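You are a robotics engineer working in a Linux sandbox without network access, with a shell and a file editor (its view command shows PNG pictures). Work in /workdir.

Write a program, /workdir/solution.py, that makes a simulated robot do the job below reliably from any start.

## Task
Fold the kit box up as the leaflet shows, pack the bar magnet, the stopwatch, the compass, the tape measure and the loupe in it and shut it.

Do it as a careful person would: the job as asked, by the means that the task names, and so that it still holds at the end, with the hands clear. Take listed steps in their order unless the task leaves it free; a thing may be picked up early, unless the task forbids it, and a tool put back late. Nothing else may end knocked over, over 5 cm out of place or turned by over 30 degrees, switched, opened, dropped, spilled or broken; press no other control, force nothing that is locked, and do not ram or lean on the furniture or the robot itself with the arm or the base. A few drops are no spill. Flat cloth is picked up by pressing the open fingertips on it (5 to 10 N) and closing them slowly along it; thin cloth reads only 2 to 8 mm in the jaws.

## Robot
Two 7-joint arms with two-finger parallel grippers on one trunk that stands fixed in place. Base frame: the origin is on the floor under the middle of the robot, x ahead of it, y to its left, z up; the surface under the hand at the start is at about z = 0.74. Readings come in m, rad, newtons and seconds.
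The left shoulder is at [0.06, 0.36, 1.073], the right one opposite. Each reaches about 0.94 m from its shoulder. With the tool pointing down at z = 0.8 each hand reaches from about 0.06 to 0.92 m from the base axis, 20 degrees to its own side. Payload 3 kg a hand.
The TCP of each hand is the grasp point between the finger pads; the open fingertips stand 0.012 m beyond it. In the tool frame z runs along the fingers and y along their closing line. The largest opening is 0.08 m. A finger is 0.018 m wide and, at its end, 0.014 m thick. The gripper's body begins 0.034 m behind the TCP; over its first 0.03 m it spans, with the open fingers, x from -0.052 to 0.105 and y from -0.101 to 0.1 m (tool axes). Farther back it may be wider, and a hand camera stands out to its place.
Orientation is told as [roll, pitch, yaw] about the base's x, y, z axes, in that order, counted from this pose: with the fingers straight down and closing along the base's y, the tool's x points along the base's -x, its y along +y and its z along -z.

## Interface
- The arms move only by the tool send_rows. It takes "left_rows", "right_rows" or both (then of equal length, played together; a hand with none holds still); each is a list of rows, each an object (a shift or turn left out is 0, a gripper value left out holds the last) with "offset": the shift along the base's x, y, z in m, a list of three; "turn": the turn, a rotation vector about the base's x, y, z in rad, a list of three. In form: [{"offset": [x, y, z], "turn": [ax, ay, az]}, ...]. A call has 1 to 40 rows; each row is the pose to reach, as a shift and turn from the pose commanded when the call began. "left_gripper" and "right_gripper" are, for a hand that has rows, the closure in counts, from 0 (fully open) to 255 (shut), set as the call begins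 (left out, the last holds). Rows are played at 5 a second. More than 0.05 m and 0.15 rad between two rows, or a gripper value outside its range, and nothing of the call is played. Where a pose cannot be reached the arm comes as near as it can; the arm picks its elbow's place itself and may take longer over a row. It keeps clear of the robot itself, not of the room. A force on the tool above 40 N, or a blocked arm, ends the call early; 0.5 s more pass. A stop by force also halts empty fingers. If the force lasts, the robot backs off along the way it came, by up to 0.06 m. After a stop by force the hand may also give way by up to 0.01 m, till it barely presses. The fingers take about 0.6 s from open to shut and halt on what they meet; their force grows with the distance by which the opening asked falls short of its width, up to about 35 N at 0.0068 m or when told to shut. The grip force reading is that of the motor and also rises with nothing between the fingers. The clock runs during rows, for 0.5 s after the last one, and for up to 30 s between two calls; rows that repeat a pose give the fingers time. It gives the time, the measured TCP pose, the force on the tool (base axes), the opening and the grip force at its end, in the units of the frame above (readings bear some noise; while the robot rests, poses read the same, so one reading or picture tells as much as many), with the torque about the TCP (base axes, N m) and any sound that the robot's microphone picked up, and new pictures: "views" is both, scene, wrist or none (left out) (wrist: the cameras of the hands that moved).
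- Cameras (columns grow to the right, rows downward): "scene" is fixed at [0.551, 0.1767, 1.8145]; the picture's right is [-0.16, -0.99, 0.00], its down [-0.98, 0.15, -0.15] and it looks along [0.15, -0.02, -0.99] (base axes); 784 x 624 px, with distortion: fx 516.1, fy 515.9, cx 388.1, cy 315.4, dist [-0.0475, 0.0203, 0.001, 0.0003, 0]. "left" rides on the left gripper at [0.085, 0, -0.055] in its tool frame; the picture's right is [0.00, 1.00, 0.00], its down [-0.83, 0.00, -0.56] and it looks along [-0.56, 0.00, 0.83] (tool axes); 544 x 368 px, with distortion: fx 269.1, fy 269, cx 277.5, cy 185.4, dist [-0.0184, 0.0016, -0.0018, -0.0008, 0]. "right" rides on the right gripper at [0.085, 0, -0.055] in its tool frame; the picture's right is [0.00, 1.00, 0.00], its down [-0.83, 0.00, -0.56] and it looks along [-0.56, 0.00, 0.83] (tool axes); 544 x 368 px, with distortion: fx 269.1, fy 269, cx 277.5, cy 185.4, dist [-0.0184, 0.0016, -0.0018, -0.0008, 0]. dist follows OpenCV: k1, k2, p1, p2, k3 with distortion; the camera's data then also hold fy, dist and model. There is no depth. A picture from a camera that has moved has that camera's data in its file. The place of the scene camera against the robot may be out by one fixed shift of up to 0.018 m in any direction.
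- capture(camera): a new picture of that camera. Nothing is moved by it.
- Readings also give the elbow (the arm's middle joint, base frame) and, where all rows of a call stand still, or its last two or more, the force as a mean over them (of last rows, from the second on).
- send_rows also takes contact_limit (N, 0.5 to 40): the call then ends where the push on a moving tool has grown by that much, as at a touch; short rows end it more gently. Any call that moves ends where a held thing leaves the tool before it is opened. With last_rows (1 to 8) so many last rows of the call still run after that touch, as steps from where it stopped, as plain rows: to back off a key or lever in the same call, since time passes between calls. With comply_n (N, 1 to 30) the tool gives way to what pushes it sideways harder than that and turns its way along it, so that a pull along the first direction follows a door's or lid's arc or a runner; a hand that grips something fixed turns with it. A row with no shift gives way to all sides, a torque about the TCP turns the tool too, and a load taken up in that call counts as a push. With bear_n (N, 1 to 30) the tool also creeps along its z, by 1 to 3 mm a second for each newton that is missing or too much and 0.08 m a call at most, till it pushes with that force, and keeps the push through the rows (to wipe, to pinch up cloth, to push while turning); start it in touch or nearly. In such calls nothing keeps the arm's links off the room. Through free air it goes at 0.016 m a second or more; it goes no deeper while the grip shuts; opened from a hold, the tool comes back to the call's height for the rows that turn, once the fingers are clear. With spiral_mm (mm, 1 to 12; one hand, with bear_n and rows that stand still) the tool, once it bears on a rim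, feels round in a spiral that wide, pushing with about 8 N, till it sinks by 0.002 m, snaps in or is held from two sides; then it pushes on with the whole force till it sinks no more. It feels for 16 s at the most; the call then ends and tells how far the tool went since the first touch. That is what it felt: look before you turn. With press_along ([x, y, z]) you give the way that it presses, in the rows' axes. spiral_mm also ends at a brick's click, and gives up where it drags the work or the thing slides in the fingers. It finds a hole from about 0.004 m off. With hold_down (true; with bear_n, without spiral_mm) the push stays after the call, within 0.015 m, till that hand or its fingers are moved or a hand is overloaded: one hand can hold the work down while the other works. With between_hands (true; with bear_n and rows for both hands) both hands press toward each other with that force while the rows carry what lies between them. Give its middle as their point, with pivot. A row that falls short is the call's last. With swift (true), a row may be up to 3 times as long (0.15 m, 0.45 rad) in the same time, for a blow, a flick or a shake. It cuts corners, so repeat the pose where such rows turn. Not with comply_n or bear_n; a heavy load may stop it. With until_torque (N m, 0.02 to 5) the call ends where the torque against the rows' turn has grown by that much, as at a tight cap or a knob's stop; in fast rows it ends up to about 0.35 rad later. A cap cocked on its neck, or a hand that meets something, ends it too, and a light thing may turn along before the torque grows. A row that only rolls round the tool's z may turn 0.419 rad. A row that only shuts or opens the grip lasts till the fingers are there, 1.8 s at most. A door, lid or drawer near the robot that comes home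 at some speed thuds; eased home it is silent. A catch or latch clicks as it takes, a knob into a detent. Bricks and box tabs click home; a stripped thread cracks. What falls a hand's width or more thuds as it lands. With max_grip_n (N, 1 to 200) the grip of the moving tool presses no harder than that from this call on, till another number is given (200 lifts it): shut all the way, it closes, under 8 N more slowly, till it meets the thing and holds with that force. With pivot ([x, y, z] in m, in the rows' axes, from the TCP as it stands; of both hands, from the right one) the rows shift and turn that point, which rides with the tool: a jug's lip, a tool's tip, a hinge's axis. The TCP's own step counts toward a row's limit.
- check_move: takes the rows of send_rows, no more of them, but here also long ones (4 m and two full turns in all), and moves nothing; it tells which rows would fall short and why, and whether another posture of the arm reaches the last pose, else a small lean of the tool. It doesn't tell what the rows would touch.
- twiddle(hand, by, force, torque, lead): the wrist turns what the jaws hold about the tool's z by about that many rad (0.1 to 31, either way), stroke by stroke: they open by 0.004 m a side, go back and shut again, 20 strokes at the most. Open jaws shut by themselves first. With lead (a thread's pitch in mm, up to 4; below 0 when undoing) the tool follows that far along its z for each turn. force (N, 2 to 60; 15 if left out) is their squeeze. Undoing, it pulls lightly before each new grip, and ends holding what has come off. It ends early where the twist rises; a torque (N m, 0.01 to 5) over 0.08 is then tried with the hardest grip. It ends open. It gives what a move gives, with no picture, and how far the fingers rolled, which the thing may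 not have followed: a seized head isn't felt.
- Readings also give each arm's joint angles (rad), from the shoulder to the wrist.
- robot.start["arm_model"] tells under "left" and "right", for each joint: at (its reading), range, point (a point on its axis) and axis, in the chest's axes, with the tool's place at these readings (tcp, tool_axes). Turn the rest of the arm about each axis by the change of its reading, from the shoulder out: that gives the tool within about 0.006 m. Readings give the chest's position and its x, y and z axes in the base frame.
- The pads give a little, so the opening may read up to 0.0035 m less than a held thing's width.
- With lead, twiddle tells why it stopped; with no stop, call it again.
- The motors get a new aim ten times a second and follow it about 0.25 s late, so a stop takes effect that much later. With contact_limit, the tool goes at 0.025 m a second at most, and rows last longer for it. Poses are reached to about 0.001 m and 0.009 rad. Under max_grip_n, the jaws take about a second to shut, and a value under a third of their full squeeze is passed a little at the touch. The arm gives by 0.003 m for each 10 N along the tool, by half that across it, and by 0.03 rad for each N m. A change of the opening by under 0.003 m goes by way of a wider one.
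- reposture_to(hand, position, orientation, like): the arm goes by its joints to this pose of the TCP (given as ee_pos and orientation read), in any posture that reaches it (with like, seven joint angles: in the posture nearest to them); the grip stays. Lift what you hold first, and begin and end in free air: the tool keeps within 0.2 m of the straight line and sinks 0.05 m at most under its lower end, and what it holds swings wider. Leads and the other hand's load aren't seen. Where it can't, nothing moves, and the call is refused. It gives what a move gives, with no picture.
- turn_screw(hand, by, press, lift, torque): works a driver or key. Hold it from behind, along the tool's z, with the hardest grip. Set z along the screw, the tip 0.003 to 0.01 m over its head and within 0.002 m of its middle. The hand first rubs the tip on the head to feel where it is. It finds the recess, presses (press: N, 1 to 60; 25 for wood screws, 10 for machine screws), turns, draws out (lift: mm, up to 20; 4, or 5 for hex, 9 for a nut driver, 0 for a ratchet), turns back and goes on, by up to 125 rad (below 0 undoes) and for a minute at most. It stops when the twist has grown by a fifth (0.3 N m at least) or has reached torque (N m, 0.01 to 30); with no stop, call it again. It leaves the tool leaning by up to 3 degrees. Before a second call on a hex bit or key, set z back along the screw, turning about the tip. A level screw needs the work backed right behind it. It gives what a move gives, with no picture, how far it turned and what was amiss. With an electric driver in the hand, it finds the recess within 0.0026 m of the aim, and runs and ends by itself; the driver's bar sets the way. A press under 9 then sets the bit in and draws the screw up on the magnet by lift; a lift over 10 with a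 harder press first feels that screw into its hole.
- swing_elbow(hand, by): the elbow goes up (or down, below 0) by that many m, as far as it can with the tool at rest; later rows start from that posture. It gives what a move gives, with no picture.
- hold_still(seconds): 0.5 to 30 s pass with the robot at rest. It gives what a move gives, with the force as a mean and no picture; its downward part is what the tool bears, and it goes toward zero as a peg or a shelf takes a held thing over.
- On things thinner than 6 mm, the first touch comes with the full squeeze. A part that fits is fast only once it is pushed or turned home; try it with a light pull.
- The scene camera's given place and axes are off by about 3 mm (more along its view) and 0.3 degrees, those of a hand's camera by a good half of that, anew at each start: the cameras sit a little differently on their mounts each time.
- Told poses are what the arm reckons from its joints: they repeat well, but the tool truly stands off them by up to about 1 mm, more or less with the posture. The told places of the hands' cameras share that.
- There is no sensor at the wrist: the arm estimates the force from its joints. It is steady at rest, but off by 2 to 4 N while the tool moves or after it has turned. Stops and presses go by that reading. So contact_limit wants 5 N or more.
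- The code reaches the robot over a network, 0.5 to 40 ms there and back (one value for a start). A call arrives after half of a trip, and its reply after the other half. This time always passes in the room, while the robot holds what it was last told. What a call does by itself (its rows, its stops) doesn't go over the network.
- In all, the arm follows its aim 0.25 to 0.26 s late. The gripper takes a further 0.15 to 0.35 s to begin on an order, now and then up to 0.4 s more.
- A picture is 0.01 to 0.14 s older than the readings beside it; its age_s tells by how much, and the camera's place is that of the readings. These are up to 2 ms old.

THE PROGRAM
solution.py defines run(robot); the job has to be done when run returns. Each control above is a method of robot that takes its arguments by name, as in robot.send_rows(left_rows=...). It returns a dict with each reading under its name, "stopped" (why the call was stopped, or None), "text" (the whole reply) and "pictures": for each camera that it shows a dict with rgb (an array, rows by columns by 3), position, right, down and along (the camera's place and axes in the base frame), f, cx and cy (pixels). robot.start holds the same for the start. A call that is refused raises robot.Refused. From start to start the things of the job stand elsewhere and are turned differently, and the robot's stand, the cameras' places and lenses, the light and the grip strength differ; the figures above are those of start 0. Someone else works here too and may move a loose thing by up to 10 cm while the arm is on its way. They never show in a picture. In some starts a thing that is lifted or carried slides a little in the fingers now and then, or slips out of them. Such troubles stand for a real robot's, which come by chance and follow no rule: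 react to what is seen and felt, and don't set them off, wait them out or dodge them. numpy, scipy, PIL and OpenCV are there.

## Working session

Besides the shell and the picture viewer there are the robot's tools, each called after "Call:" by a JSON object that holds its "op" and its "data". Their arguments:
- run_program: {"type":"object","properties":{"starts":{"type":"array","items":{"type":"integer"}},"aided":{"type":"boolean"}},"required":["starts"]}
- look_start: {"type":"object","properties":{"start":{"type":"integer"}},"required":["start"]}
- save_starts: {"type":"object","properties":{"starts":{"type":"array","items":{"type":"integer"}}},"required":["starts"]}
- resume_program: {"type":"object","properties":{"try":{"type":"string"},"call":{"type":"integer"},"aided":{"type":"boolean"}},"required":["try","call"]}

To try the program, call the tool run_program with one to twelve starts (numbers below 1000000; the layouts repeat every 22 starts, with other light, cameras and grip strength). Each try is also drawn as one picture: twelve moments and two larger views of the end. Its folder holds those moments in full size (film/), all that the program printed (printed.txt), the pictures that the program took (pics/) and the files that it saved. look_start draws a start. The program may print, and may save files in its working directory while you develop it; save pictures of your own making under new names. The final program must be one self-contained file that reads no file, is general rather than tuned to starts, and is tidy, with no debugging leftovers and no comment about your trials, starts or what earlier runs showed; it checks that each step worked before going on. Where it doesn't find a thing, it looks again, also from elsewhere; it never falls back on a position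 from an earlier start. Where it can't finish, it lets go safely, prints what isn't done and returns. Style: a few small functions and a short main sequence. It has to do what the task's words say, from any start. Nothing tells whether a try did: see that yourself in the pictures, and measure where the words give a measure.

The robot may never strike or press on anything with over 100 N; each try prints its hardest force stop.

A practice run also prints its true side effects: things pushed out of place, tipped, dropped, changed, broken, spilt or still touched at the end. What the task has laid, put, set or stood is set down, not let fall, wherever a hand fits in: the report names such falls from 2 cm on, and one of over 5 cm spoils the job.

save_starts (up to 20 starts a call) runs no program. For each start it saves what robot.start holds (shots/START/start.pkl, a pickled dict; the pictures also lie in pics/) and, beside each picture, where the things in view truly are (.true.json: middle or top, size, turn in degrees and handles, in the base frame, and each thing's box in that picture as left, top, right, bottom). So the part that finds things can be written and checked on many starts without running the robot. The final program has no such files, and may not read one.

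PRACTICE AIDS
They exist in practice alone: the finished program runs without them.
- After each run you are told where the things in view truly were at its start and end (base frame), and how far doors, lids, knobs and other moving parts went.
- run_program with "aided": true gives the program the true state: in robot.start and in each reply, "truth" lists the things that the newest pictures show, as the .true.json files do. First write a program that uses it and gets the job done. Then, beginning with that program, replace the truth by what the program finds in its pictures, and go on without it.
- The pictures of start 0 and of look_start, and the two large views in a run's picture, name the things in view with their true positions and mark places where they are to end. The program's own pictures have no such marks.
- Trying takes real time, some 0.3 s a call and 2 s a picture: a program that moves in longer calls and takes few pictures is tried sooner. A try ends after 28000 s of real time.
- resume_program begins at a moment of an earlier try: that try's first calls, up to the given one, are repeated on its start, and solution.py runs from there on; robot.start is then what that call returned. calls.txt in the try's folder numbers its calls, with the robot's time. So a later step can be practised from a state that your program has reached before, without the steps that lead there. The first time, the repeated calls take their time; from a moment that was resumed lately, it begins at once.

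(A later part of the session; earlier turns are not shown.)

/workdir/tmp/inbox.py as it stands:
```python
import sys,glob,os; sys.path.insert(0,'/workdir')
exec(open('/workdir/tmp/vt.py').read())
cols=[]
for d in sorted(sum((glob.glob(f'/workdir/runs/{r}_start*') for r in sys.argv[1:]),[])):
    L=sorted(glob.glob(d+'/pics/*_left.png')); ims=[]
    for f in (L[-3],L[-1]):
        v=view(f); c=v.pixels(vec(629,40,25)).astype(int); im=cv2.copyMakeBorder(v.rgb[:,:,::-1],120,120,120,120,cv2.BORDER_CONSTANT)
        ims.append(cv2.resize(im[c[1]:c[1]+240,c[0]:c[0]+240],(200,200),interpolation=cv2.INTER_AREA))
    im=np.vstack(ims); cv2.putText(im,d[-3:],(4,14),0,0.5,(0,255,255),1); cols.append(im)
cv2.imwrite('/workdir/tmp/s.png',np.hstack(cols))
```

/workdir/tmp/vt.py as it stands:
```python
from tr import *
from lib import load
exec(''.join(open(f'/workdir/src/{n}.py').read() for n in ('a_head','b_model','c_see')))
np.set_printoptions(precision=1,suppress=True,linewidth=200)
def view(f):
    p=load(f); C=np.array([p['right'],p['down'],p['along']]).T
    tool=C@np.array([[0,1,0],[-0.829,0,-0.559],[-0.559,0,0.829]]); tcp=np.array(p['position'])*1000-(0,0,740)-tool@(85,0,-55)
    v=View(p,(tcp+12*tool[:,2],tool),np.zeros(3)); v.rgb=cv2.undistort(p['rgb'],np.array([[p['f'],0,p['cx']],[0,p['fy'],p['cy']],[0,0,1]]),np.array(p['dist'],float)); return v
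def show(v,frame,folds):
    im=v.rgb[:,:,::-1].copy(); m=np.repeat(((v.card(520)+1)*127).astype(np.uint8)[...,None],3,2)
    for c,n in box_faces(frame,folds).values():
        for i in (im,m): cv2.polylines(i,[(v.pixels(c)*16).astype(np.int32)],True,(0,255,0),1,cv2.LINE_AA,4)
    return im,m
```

View /workdir/tmp/s.png

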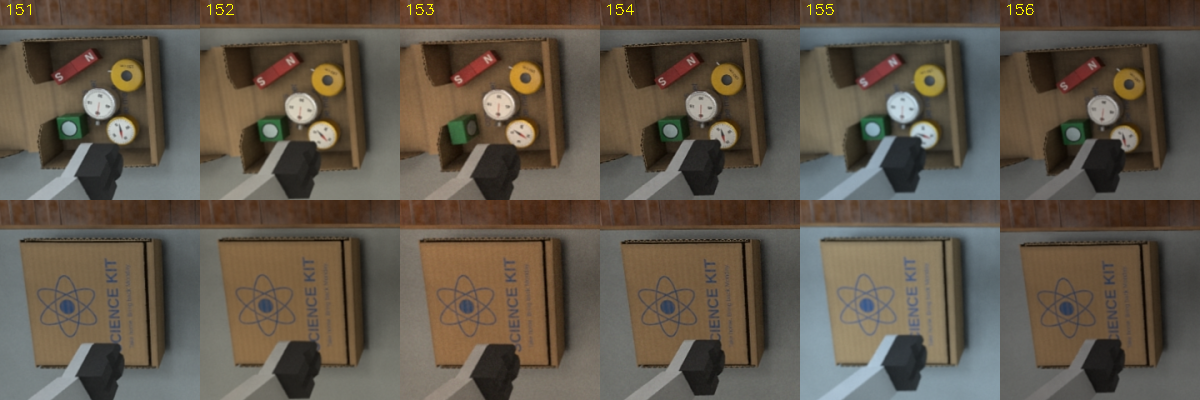

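Call:
{"op": "run_program", "data": {"starts": [157,158,159,160,161,162]}}

```text
start 157: the program ran to its end; ended at 1055 s after 547 calls; force stops 0; side effects: none; picture: runs/067_start157/film.png
truly, at the start (base frame, m): kit box middle [0.707, 0.058, 0.741], turned 180.0 degrees; bar magnet middle [0.751, 0.314, 0.748], turned -99.0 degrees; kit box inside top [0.707, 0.056, 0.743], turned 180.0 degrees; stopwatch middle [0.9, -0.26, 0.748], turned -95.0 degrees; compass middle [0.571, 0.253, 0.748], turned -77.0 degrees; tape measure middle [0.854, 0.247, 0.749], turned -108.0 degrees; loupe middle [0.601, -0.345, 0.751], turned -84.0 degrees; kit box right lid wing middle [0.604, -0.154, 0.741], turned to 0.0 degrees (shut 90.0, open 0.0); kit box right back ear middle [0.594, -0.048, 0.741], turned to 0.0 degrees (shut 90.0, open 0.0); kit box lid middle [0.705, -0.152, 0.741], turned to 0.0 degrees (shut 90.0, open 0.0); kit box back wall middle [0.706, -0.05, 0.741], turned to -0.0 degrees (shut 90.0, open 0.0); kit box lid flap middle [0.705, -0.249, 0.741], turned to 0.0 degrees (shut 90.0, open 0.0); kit box left lid wing middle [0.807, -0.156, 0.741], turned to 0.0 degrees (shut 90.0, open 0.0); kit box right side middle [0.594, 0.058, 0.741], turned to 0.0 degrees (shut 90.0, open 0.0); kit box left back ear middle [0.818, -0.05, 0.741], turned to 0.0 degrees (shut 90.0, open 0.0); kit box right front ear middle [0.595, 0.166, 0.741], turned to -0.0 degrees (shut 90.0, open 0.0)
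truly, at the end (base frame, m): kit box middle [0.628, 0.041, 0.741], turned -180.0 degrees; kit box wall top middle [0.628, 0.12, 0.793], turned to 89.7 degrees (shut 90.0, open 0.0); kit box lid flap middle [0.628, 0.111, 0.772], turned to 87.3 degrees (shut 90.0, open 0.0); kit box front wall middle [0.628, 0.123, 0.767], turned to 89.4 degrees (shut 90.0, open 0.0); kit box right front ear middle [0.571, 0.119, 0.767], turned to 89.6 degrees (shut 90.0, open 0.0); kit box inner wall middle [0.628, 0.116, 0.767], turned to 89.5 degrees (shut 90.0, open 0.0); kit box lid middle [0.628, 0.034, 0.793], turned to 92.4 degrees (shut 90.0, open 0.0); kit box back wall middle [0.629, -0.041, 0.767], turned to 87.5 degrees (shut 90.0, open 0.0); kit box right lid wing middle [0.547, 0.037, 0.773], turned to 91.3 degrees (shut 90.0, open 0.0); kit box right back ear middle [0.57, -0.037, 0.767], turned to 90.0 degrees (shut 90.0, open 0.0); kit box right side middle [0.542, 0.041, 0.767], turned to 89.3 degrees (shut 90.0, open 0.0); kit box left lid wing middle [0.709, 0.038, 0.773], turned to 93.4 degrees (shut 90.0, open 0.0); kit box left side middle [0.715, 0.041, 0.767], turned to 89.5 degrees (shut 90.0, open 0.0)
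truly, parts that move: kit box right lid wing turns from 90 (shut) to 0 (open) degrees: 0 at the start, 0 to 156.6 on the way, 91.3 at the end; kit box right back ear turns from 90 (shut) to 0 (open) degrees: 0 at the start, -28.9 to 157.3 on the way, 90 at the end; kit box lid turns from 90 (shut) to 0 (open) degrees: 0 at the start, -3.2 to 92.4 on the way, 92.4 at the end; kit box back wall turns from 90 (shut) to 0 (open) degrees: -0 at the start, -0.7 to 90.5 on the way, 87.5 at the end; kit box lid flap turns from 90 (shut) to 0 (open) degrees: 0 at the start, 0 to 134.3 on the way, 87.3 at the end; kit box left lid wing turns from 90 (shut) to 0 (open) degrees: 0 at the start, 0 to 160 on the way, 93.4 at the end; kit box right side turns from 90 (shut) to 0 (open) degrees: 0 at the start, 0 to 147.1 on the way, 89.3 at the end; kit box left back ear turns from 90 (shut) to 0 (open) degrees: 0 at the start, -27.9 to 157.5 on the way, 89.7 at the end
the grip on the loupe missed
The box is folded, packed and shut.

start 158: the program ran to its end; ended at 974 s after 493 calls; force stops 0; side effects: none; picture: runs/067_start158/film.png
truly, at the start (base frame, m): kit box middle [0.681, 0.04, 0.741], turned 174.0 degrees; bar magnet middle [0.755, 0.369, 0.748], turned -99.0 degrees; kit box inside top [0.681, 0.038, 0.743], turned 174.0 degrees; stopwatch middle [0.874, -0.354, 0.748], turned -131.0 degrees; compass middle [0.657, 0.314, 0.748], turned -120.0 degrees; tape measure middle [0.818, 0.326, 0.749], turned -73.0 degrees; loupe middle [0.76, -0.351, 0.751], turned -38.0 degrees; kit box right lid wing middle [0.558, -0.161, 0.741], turned to 0.0 degrees (shut 90.0, open 0.0); kit box right back ear middle [0.559, -0.055, 0.741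], turned to 0.0 degrees (shut 90.0, open 0.0); kit box lid middle [0.659, -0.168, 0.741], turned to 0.0 degrees (shut 90.0, open 0.0); kit box back wall middle [0.67, -0.067, 0.741], turned to -0.0 degrees (shut 90.0, open 0.0); kit box lid flap middle [0.649, -0.265, 0.741], turned to 0.0 degrees (shut 90.0, open 0.0); kit box right side middle [0.569, 0.051, 0.741], turned to 0.0 degrees (shut 90.0, open 0.0); kit box left lid wing middle [0.76, -0.182, 0.741], turned to 0.0 degrees (shut 90.0, open 0.0); kit box right front ear middle [0.581, 0.158, 0.741], turned to -0.0 degrees (shut 90.0, open 0.0); kit box left back ear middle [0.781, -0.078, 0.741], turned to 0.0 degrees (shut 90.0, open 0.0)
truly, at the end (base frame, m): kit box middle [0.628, 0.042, 0.741], turned -180.0 degrees; kit box wall top middle [0.628, 0.12, 0.793], turned to 88.9 degrees (shut 90.0, open 0.0); kit box lid flap middle [0.628, 0.112, 0.772], turned to 87.3 degrees (shut 90.0, open 0.0); kit box front wall middle [0.628, 0.124, 0.767], turned to 89.4 degrees (shut 90.0, open 0.0); kit box right front ear middle [0.57, 0.12, 0.767], turned to 89.6 degrees (shut 90.0, open 0.0); kit box inner wall middle [0.628, 0.116, 0.768], turned to 90.3 degrees (shut 90.0, open 0.0); kit box lid middle [0.628, 0.035, 0.793], turned to 92.4 degrees (shut 90.0, open 0.0); kit box back wall middle [0.628, -0.041, 0.767], turned to 87.5 degrees (shut 90.0, open 0.0); kit box right lid wing middle [0.547, 0.038, 0.773], turned to 92.0 degrees (shut 90.0, open 0.0); kit box right back ear middle [0.57, -0.037, 0.767], turned to 89.6 degrees (shut 90.0, open 0.0); kit box right side middle [0.541, 0.042, 0.767], turned to 89.3 degrees (shut 90.0, open 0.0); kit box left side middle [0.715, 0.042, 0.767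], turned to 89.7 degrees (shut 90.0, open 0.0)
truly, parts that move: kit box right lid wing turns from 90 (shut) to 0 (open) degrees: 0 at the start, 0 to 157.7 on the way, 92 at the end; kit box right back ear turns from 90 (shut) to 0 (open) degrees: 0 at the start, -28.4 to 156.2 on the way, 89.6 at the end; kit box lid turns from 90 (shut) to 0 (open) degrees: 0 at the start, -0.7 to 92.4 on the way, 92.4 at the end; kit box back wall turns from 90 (shut) to 0 (open) degrees: -0 at the start, -0.2 to 90.5 on the way, 87.5 at the end; kit box lid flap turns from 90 (shut) to 0 (open) degrees: 0 at the start, 0 to 133.2 on the way, 87.3 at the end; kit box right side turns from 90 (shut) to 0 (open) degrees: 0 at the start, 0 to 147 on the way, 89.3 at the end; kit box left lid wing turns from 90 (shut) to 0 (open) degrees: 0 at the start, 0 to 157 on the way, 91.5 at the end; kit box right front ear turns from 90 (shut) to 0 (open) degrees: -0 at the start, -28.5 to 158.1 on the way, 89.6 at the end
The box is folded, packed and shut.

start 159: the program ran to its end; ended at 932 s after 466 calls; force stops 0; side effects: none; picture: runs/067_start159/film.png
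truly, at the start (base frame, m): kit box middle [0.694, 0.028, 0.741], turned -176.0 degrees; bar magnet middle [0.753, 0.335, 0.748], turned -102.0 degrees; kit box inside top [0.694, 0.026, 0.743], turned -176.0 degrees; stopwatch middle [0.807, -0.347, 0.748], turned -135.0 degrees; compass middle [0.661, 0.327, 0.748], turned -113.0 degrees; tape measure middle [0.922, 0.268, 0.749], turned -78.0 degrees; loupe middle [0.698, -0.374, 0.751], turned -48.0 degrees; kit box right front ear middle [0.574, 0.126, 0.741], turned to -0.0 degrees (shut 90.0, open 0.0); kit box right lid wing middle [0.609, -0.192, 0.741], turned to 0.0 degrees (shut 90.0, open 0.0); kit box right back ear middle [0.591, -0.087, 0.741], turned to 0.0 degrees (shut 90.0, open 0.0); kit box inner wall middle [0.681, 0.192, 0.741], turned to -0.0 degrees (shut 90.0, open 0.0); kit box wall top middle [0.684, 0.163, 0.741], turned to -0.0 degrees (shut 90.0, open 0.0); kit box front wall middle [0.686, 0.135, 0.741], turned to -0.0 degrees (shut 90.0, open 0.0); kit box right side middle [0.582, 0.019, 0.741], turned to 0.0 degrees (shut 90.0, open 0.0); kit box lid middle [0.711, -0.181, 0.741], turned to 0.0 degrees (shut 90.0, open 0.0); kit box lid flap middle [0.718, -0.278, 0.741], turned to 0.0 degrees (shut 90.0, open 0.0)
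truly, at the end (base frame, m): kit box middle [0.627, 0.043, 0.741], turned 180.0 degrees; kit box wall top middle [0.627, 0.121, 0.793], turned to 89.5 degrees (shut 90.0, open 0.0); kit box lid flap middle [0.627, 0.113, 0.772], turned to 87.3 degrees (shut 90.0, open 0.0); kit box front wall middle [0.627, 0.124, 0.767], turned to 89.4 degrees (shut 90.0, open 0.0); kit box right front ear middle [0.569, 0.121, 0.767], turned to 89.6 degrees (shut 90.0, open 0.0); kit box inner wall middle [0.627, 0.117, 0.767], turned to 89.7 degrees (shut 90.0, open 0.0); kit box lid middle [0.627, 0.035, 0.793], turned to 92.4 degrees (shut 90.0, open 0.0); kit box right lid wing middle [0.546, 0.039, 0.773], turned to 92.4 degrees (shut 90.0, open 0.0); kit box back wall middle [0.627, -0.04, 0.767], turned to 87.5 degrees (shut 90.0, open 0.0); kit box right side middle [0.54, 0.043, 0.767], turned to 89.3 degrees (shut 90.0, open 0.0); kit box right back ear middle [0.568, -0.036, 0.767], turned to 89.5 degrees (shut 90.0, open 0.0); kit box left side middle [0.713, 0.042, 0.767], turned to 89.7 degrees (shut 90.0, open 0.0)
truly, parts that move: kit box right front ear turns from 90 (shut) to 0 (open) degrees: -0 at the start, -27.9 to 156.7 on the way, 89.6 at the end; kit box right lid wing turns from 90 (shut) to 0 (open) degrees: 0 at the start, 0 to 158.6 on the way, 92.4 at the end; kit box right back ear turns from 90 (shut) to 0 (open) degrees: 0 at the start, -27.9 to 158 on the way, 89.5 at the end; kit box inner wall turns from 90 (shut) to 0 (open) degrees: -0 at the start, -0 to 108.5 on the way, 89.7 at the end; kit box wall top turns from 90 (shut) to 0 (open) degrees: -0 at the start, -0.4 to 97.6 on the way, 89.5 at the end; kit box front wall turns from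 90 (shut) to 0 (open) degrees: -0 at the start, -0 to 91.2 on the way, 89.4 at the end; kit box right side turns from 90 (shut) to 0 (open) degrees: 0 at the start, 0 to 146.8 on the way, 89.3 at the end; kit box lid turns from 90 (shut) to 0 (open) degrees: 0 at the start, -3.2 to 92.4 on the way, 92.4 at the end
The box is folded, packed and shut.

start 160: the program ran to its end; ended at 991 s after 508 calls; force stops 0; side effects: none; picture: runs/067_start160/film.png
truly, at the start (base frame, m): kit box middle [0.717, 0.088, 0.741], turned -178.0 degrees; bar magnet middle [0.731, 0.341, 0.748], turned -70.0 degrees; kit box inside top [0.717, 0.086, 0.743], turned -178.0 degrees; stopwatch middle [0.769, -0.331, 0.748], turned -119.0 degrees; compass middle [0.573, 0.32, 0.748], turned -89.0 degrees; tape measure middle [0.843, 0.273, 0.749], turned -89.0 degrees; loupe middle [0.672, -0.316, 0.751], turned -76.0 degrees; kit box right lid wing middle [0.621, -0.127, 0.741], turned to 0.0 degrees (shut 90.0, open 0.0); kit box lid flap middle [0.725, -0.218, 0.741], turned to 0.0 degrees (shut 90.0, open 0.0); kit box lid middle [0.722, -0.121, 0.741], turned to 0.0 degrees (shut 90.0, open 0.0); kit box right back ear middle [0.608, -0.022, 0.741], turned to 0.0 degrees (shut 90.0, open 0.0); kit box right front ear middle [0.602, 0.193, 0.741], turned to -0.0 degrees (shut 90.0, open 0.0); kit box back wall middle [0.719, -0.019, 0.741], turned to -0.0 degrees (shut 90.0, open 0.0); kit box left lid wing middle [0.824, -0.122, 0.741], turned to 0.0 degrees (shut 90.0, open 0.0); kit box inner wall middle [0.712, 0.253, 0.741], turned to -0.0 degrees (shut 90.0, open 0.0); kit box wall top middle [0.713, 0.224, 0.741], turned to -0.0 degrees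 (shut 90.0, open 0.0)
truly, at the end (base frame, m): kit box middle [0.629, 0.039, 0.741], turned 180.0 degrees; kit box wall top middle [0.629, 0.118, 0.793], turned to 89.0 degrees (shut 90.0, open 0.0); kit box lid flap middle [0.629, 0.11, 0.772], turned to 87.3 degrees (shut 90.0, open 0.0); kit box front wall middle [0.629, 0.121, 0.767], turned to 89.4 degrees (shut 90.0, open 0.0); kit box right front ear middle [0.572, 0.118, 0.767], turned to 89.6 degrees (shut 90.0, open 0.0); kit box inner wall middle [0.629, 0.114, 0.767], turned to 90.2 degrees (shut 90.0, open 0.0); kit box lid middle [0.629, 0.032, 0.793], turned to 92.4 degrees (shut 90.0, open 0.0); kit box back wall middle [0.629, -0.043, 0.767], turned to 87.5 degrees (shut 90.0, open 0.0); kit box right back ear middle [0.57, -0.039, 0.767], turned to 89.7 degrees (shut 90.0, open 0.0); kit box right lid wing middle [0.547, 0.036, 0.773], turned to 89.9 degrees (shut 90.0, open 0.0); kit box right side middle [0.542, 0.04, 0.767], turned to 89.3 degrees (shut 90.0, open 0.0); kit box left lid wing middle [0.71, 0.035, 0.773], turned to 91.7 degrees (shut 90.0, open 0.0); kit box left side middle [0.716, 0.039, 0.767], turned to 89.6 degrees (shut 90.0, open 0.0)
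truly, parts that move: kit box right lid wing turns from 90 (shut) to 0 (open) degrees: 0 at the start, 0 to 154.2 on the way, 89.9 at the end; kit box lid flap turns from 90 (shut) to 0 (open) degrees: 0 at the start, 0 to 135.1 on the way, 87.3 at the end; kit box lid turns from 90 (shut) to 0 (open) degrees: 0 at the start, -3.2 to 92.4 on the way, 92.4 at the end; kit box right back ear turns from 90 (shut) to 0 (open) degrees: 0 at the start, -36.8 to 155.6 on the way, 89.7 at the end; kit box right front ear turns from 90 (shut) to 0 (open) degrees: -0 at the start, -36.8 to 156.1 on the way, 89.6 at the end; kit box back wall turns from 90 (shut) to 0 (open) degrees: -0 at the start, -0.3 to 90.5 on the way, 87.5 at the end; kit box left lid wing turns from 90 (shut) to 0 (open) degrees: 0 at the start, 0 to 157.2 on the way, 91.7 at the end; kit box inner wall turns from 90 (shut) to 0 (open) degrees: -0 at the start, -0 to 108.5 on the way, 90.2 at the end
The box is folded, packed and shut.

start 161: the program ran to its end; ended at 934 s after 470 calls; force stops 0; side effects: none; picture: runs/067_start161/film.png
truly, at the start (base frame, m): kit box middle [0.697, 0.08, 0.741], turned -178.0 degrees; bar magnet middle [0.74, 0.335, 0.748], turned -73.0 degrees; kit box inside top [0.697, 0.078, 0.743], turned -178.0 degrees; stopwatch middle [0.851, -0.272, 0.748], turned -109.0 degrees; compass middle [0.573, 0.317, 0.748], turned -77.0 degrees; tape measure middle [0.83, 0.262, 0.749], turned -102.0 degrees; loupe middle [0.819, -0.369, 0.751], turned -72.0 degrees; kit box right lid wing middle [0.603, -0.136, 0.741], turned to 0.0 degrees (shut 90.0, open 0.0); kit box lid middle [0.704, -0.129, 0.741], turned to 0.0 degrees (shut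 90.0, open 0.0); kit box lid flap middle [0.708, -0.227, 0.741], turned to 0.0 degrees (shut 90.0, open 0.0); kit box right back ear middle [0.589, -0.031, 0.741], turned to 0.0 degrees (shut 90.0, open 0.0); kit box back wall middle [0.701, -0.027, 0.741], turned to -0.0 degrees (shut 90.0, open 0.0); kit box right front ear middle [0.581, 0.183, 0.741], turned to -0.0 degrees (shut 90.0, open 0.0); kit box left lid wing middle [0.806, -0.129, 0.741], turned to 0.0 degrees (shut 90.0, open 0.0); kit box inner wall middle [0.691, 0.244, 0.741], turned to -0.0 degrees (shut 90.0, open 0.0); kit box left back ear middle [0.813, -0.023, 0.741], turned to 0.0 degrees (shut 90.0, open 0.0)
truly, at the end (base frame, m): kit box middle [0.628, 0.042, 0.741], turned -180.0 degrees; kit box wall top middle [0.628, 0.12, 0.793], turned to 88.7 degrees (shut 90.0, open 0.0); kit box lid flap middle [0.628, 0.112, 0.772], turned to 87.3 degrees (shut 90.0, open 0.0); kit box front wall middle [0.628, 0.124, 0.767], turned to 89.4 degrees (shut 90.0, open 0.0); kit box right front ear middle [0.57, 0.12, 0.767], turned to 89.6 degrees (shut 90.0, open 0.0); kit box inner wall middle [0.628, 0.116, 0.768], turned to 90.5 degrees (shut 90.0, open 0.0); kit box lid middle [0.628, 0.035, 0.793], turned to 92.4 degrees (shut 90.0, open 0.0); kit box right lid wing middle [0.547, 0.038, 0.773], turned to 92.5 degrees (shut 90.0, open 0.0); kit box back wall middle [0.628, -0.041, 0.767], turned to 87.5 degrees (shut 90.0, open 0.0); kit box right back ear middle [0.57, -0.037, 0.767], turned to 89.5 degrees (shut 90.0, open 0.0); kit box right side middle [0.541, 0.041, 0.767], turned to 89.3 degrees (shut 90.0, open 0.0); kit box left lid wing middle [0.709, 0.038, 0.773], turned to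 92.5 degrees (shut 90.0, open 0.0); kit box left side middle [0.715, 0.042, 0.767], turned to 89.5 degrees (shut 90.0, open 0.0); box leaflet middle [0.997, 0.12, 0.873], turned -85.0 degrees
truly, parts that move: kit box right lid wing turns from 90 (shut) to 0 (open) degrees: 0 at the start, 0 to 158.7 on the way, 92.5 at the end; kit box lid turns from 90 (shut) to 0 (open) degrees: 0 at the start, -3.2 to 92.4 on the way, 92.4 at the end; kit box lid flap turns from 90 (shut) to 0 (open) degrees: 0 at the start, 0 to 135 on the way, 87.3 at the end; kit box right back ear turns from 90 (shut) to 0 (open) degrees: 0 at the start, -35 to 157.3 on the way, 89.5 at the end; kit box back wall turns from 90 (shut) to 0 (open) degrees: -0 at the start, -0.2 to 90.5 on the way, 87.5 at the end; kit box right front ear turns from 90 (shut) to 0 (open) degrees: -0 at the start, -35 to 156.5 on the way, 89.6 at the end; kit box left lid wing turns from 90 (shut) to 0 (open) degrees: 0 at the start, 0 to 158.6 on the way, 92.5 at the end; kit box inner wall turns from 90 (shut) to 0 (open) degrees: -0 at the start, -0 to 108.9 on the way, 90.5 at the end
The box is folded, packed and shut.

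start 162: the program ran to its end; ended at 986 s after 508 calls; force stops 0; side effects: none; picture: runs/067_start162/film.png
truly, at the start (base frame, m): kit box middle [0.693, 0.056, 0.741], turned 179.0 degrees; bar magnet middle [0.762, 0.382, 0.748], turned -75.0 degrees; kit box inside top [0.692, 0.054, 0.743], turned 179.0 degrees; stopwatch middle [0.824, -0.341, 0.748], turned -112.0 degrees; compass middle [0.67, 0.29, 0.748], turned -102.0 degrees; tape measure middle [0.838, 0.339, 0.749], turned -60.0 degrees; loupe middle [0.606, -0.323, 0.751], turned -55.0 degrees; kit box right lid wing middle [0.587, -0.155, 0.741], turned to 0.0 degrees (shut 90.0, open 0.0); kit box inner wall middle [0.696, 0.22, 0.741], turned to -0.0 degrees (shut 90.0, open 0.0); kit box right front ear middle [0.583, 0.166, 0.741], turned to -0.0 degrees (shut 90.0, open 0.0); kit box wall top middle [0.695, 0.192, 0.741], turned to -0.0 degrees (shut 90.0, open 0.0); kit box lid flap middle [0.686, -0.251, 0.741], turned to 0.0 degrees (shut 90.0, open 0.0); kit box lid middle [0.688, -0.153, 0.741], turned to 0.0 degrees (shut 90.0, open 0.0); kit box front wall middle [0.695, 0.163, 0.741], turned to -0.0 degrees (shut 90.0, open 0.0); kit box right back ear middle [0.578, -0.049, 0.741], turned to 0.0 degrees (shut 90.0, open 0.0); kit box back wall middle [0.69, -0.051, 0.741], turned to -0.0 degrees (shut 90.0, open 0.0)
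truly, at the end (base frame, m): kit box middle [0.627, 0.04, 0.741], turned -179.0 degrees; kit box wall top middle [0.627, 0.119, 0.793], turned to 89.6 degrees (shut 90.0, open 0.0); kit box lid flap middle [0.627, 0.11, 0.772], turned to 87.2 degrees (shut 90.0, open 0.0); kit box front wall middle [0.627, 0.122, 0.767], turned to 89.4 degrees (shut 90.0, open 0.0); kit box right front ear middle [0.569, 0.118, 0.767], turned to 89.6 degrees (shut 90.0, open 0.0); kit box inner wall middle [0.627, 0.115, 0.767], turned to 89.6 degrees (shut 90.0, open 0.0); kit box lid middle [0.628, 0.033, 0.793], turned to 92.4 degrees (shut 90.0, open 0.0); kit box back wall middle [0.628, -0.043, 0.767], turned to 87.5 degrees (shut 90.0, open 0.0); kit box right back ear middle [0.57, -0.039, 0.767], turned to 89.5 degrees (shut 90.0, open 0.0); kit box right lid wing middle [0.546, 0.035, 0.773], turned to 91.0 degrees (shut 90.0, open 0.0); kit box right side middle [0.541, 0.039, 0.767], turned to 89.3 degrees (shut 90.0, open 0.0); kit box left lid wing middle [0.709, 0.037, 0.773], turned to 90.9 degrees (shut 90.0, open 0.0); kit box left side middle [0.714, 0.041, 0.767], turned to 89.6 degrees (shut 90.0, open 0.0)
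truly, parts that move: kit box right lid wing turns from 90 (shut) to 0 (open) degrees: 0 at the start, 0 to 156.3 on the way, 91 at the end; kit box inner wall turns from 90 (shut) to 0 (open) degrees: -0 at the start, -0 to 107.6 on the way, 89.6 at the end; kit box right front ear turns from 90 (shut) to 0 (open) degrees: -0 at the start, -26.4 to 156.8 on the way, 89.6 at the end; kit box wall top turns from 90 (shut) to 0 (open) degrees: -0 at the start, -0.3 to 98.4 on the way, 89.6 at the end; kit box lid flap turns from 90 (shut) to 0 (open) degrees: 0 at the start, 0 to 134.7 on the way, 87.2 at the end; kit box lid turns from 90 (shut) to 0 (open) degrees: 0 at the start, -3.2 to 92.4 on the way, 92.4 at the end; kit box front wall turns from 90 (shut) to 0 (open) degrees: -0 at the start, -0 to 91 on the way, 89.4 at the end; kit box right back ear turns from 90 (shut) to 0 (open) degrees: 0 at the start, -26.4 to 157.9 on the way, 89.5 at the end
stopped in row 9 (right hand): the held thing left the tool; the commanded pose is now the measured one
stopped in row 13 (left hand): the held thing left the tool; the commanded pose is now the measured one
The box is folded, packed and shut.
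```

```bash
cmp /workdir/solution.py /workdir/tmp/sol_066.py && echo same; cd /workdir/tmp && python3 inbox.py 067; wc -l /workdir/solution.py
```

```text
same
1238 /workdir/solution.py
```

View /workdir/tmp/s.png

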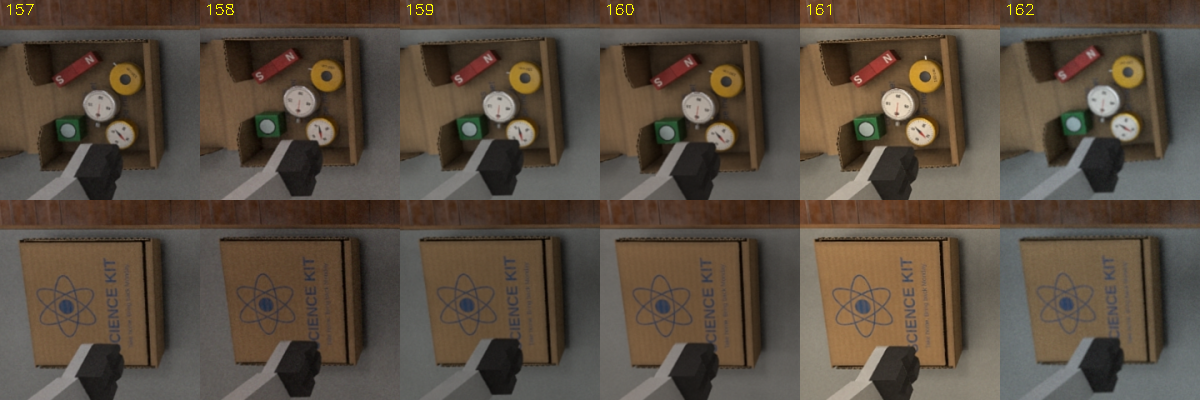

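```bash
cd /workdir; cat tmp/inbox.py; grep -n "open(\|imwrite\|pickle\|truth\|np.load\|np.save" solution.py | head; grep -n "^import\|^from" solution.py
```

```text
import sys,glob,os; sys.path.insert(0,'/workdir')
exec(open('/workdir/tmp/vt.py').read())
cols=[]
for d in sorted(sum((glob.glob(f'/workdir/runs/{r}_start*') for r in sys.argv[1:]),[])):
    L=sorted(glob.glob(d+'/pics/*_left.png')); ims=[]
    for f in (L[-3],L[-1]):
        v=view(f); c=v.pixels(vec(629,40,25)).astype(int); im=cv2.copyMakeBorder(v.rgb[:,:,::-1],120,120,120,120,cv2.BORDER_CONSTANT)
        ims.append(cv2.resize(im[c[1]:c[1]+240,c[0]:c[0]+240],(200,200),interpolation=cv2.INTER_AREA))
    im=np.vstack(ims); cv2.putText(im,d[-3:],(4,14),0,0.5,(0,255,255),1); cols.append(im)
cv2.imwrite('/workdir/tmp/s.png',np.hstack(cols))
5:from the robot and Y toward the front wall, which lies on the robot's left.
7:from collections import namedtuple
8:from contextlib import suppress
9:from functools import partial
10:from itertools import product, takewhile
12:import cv2
13:import numpy as np
14:from scipy.ndimage import maximum_filter1d
15:from scipy.optimize import minimize
16:from scipy.spatial.transform import Rotation
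```

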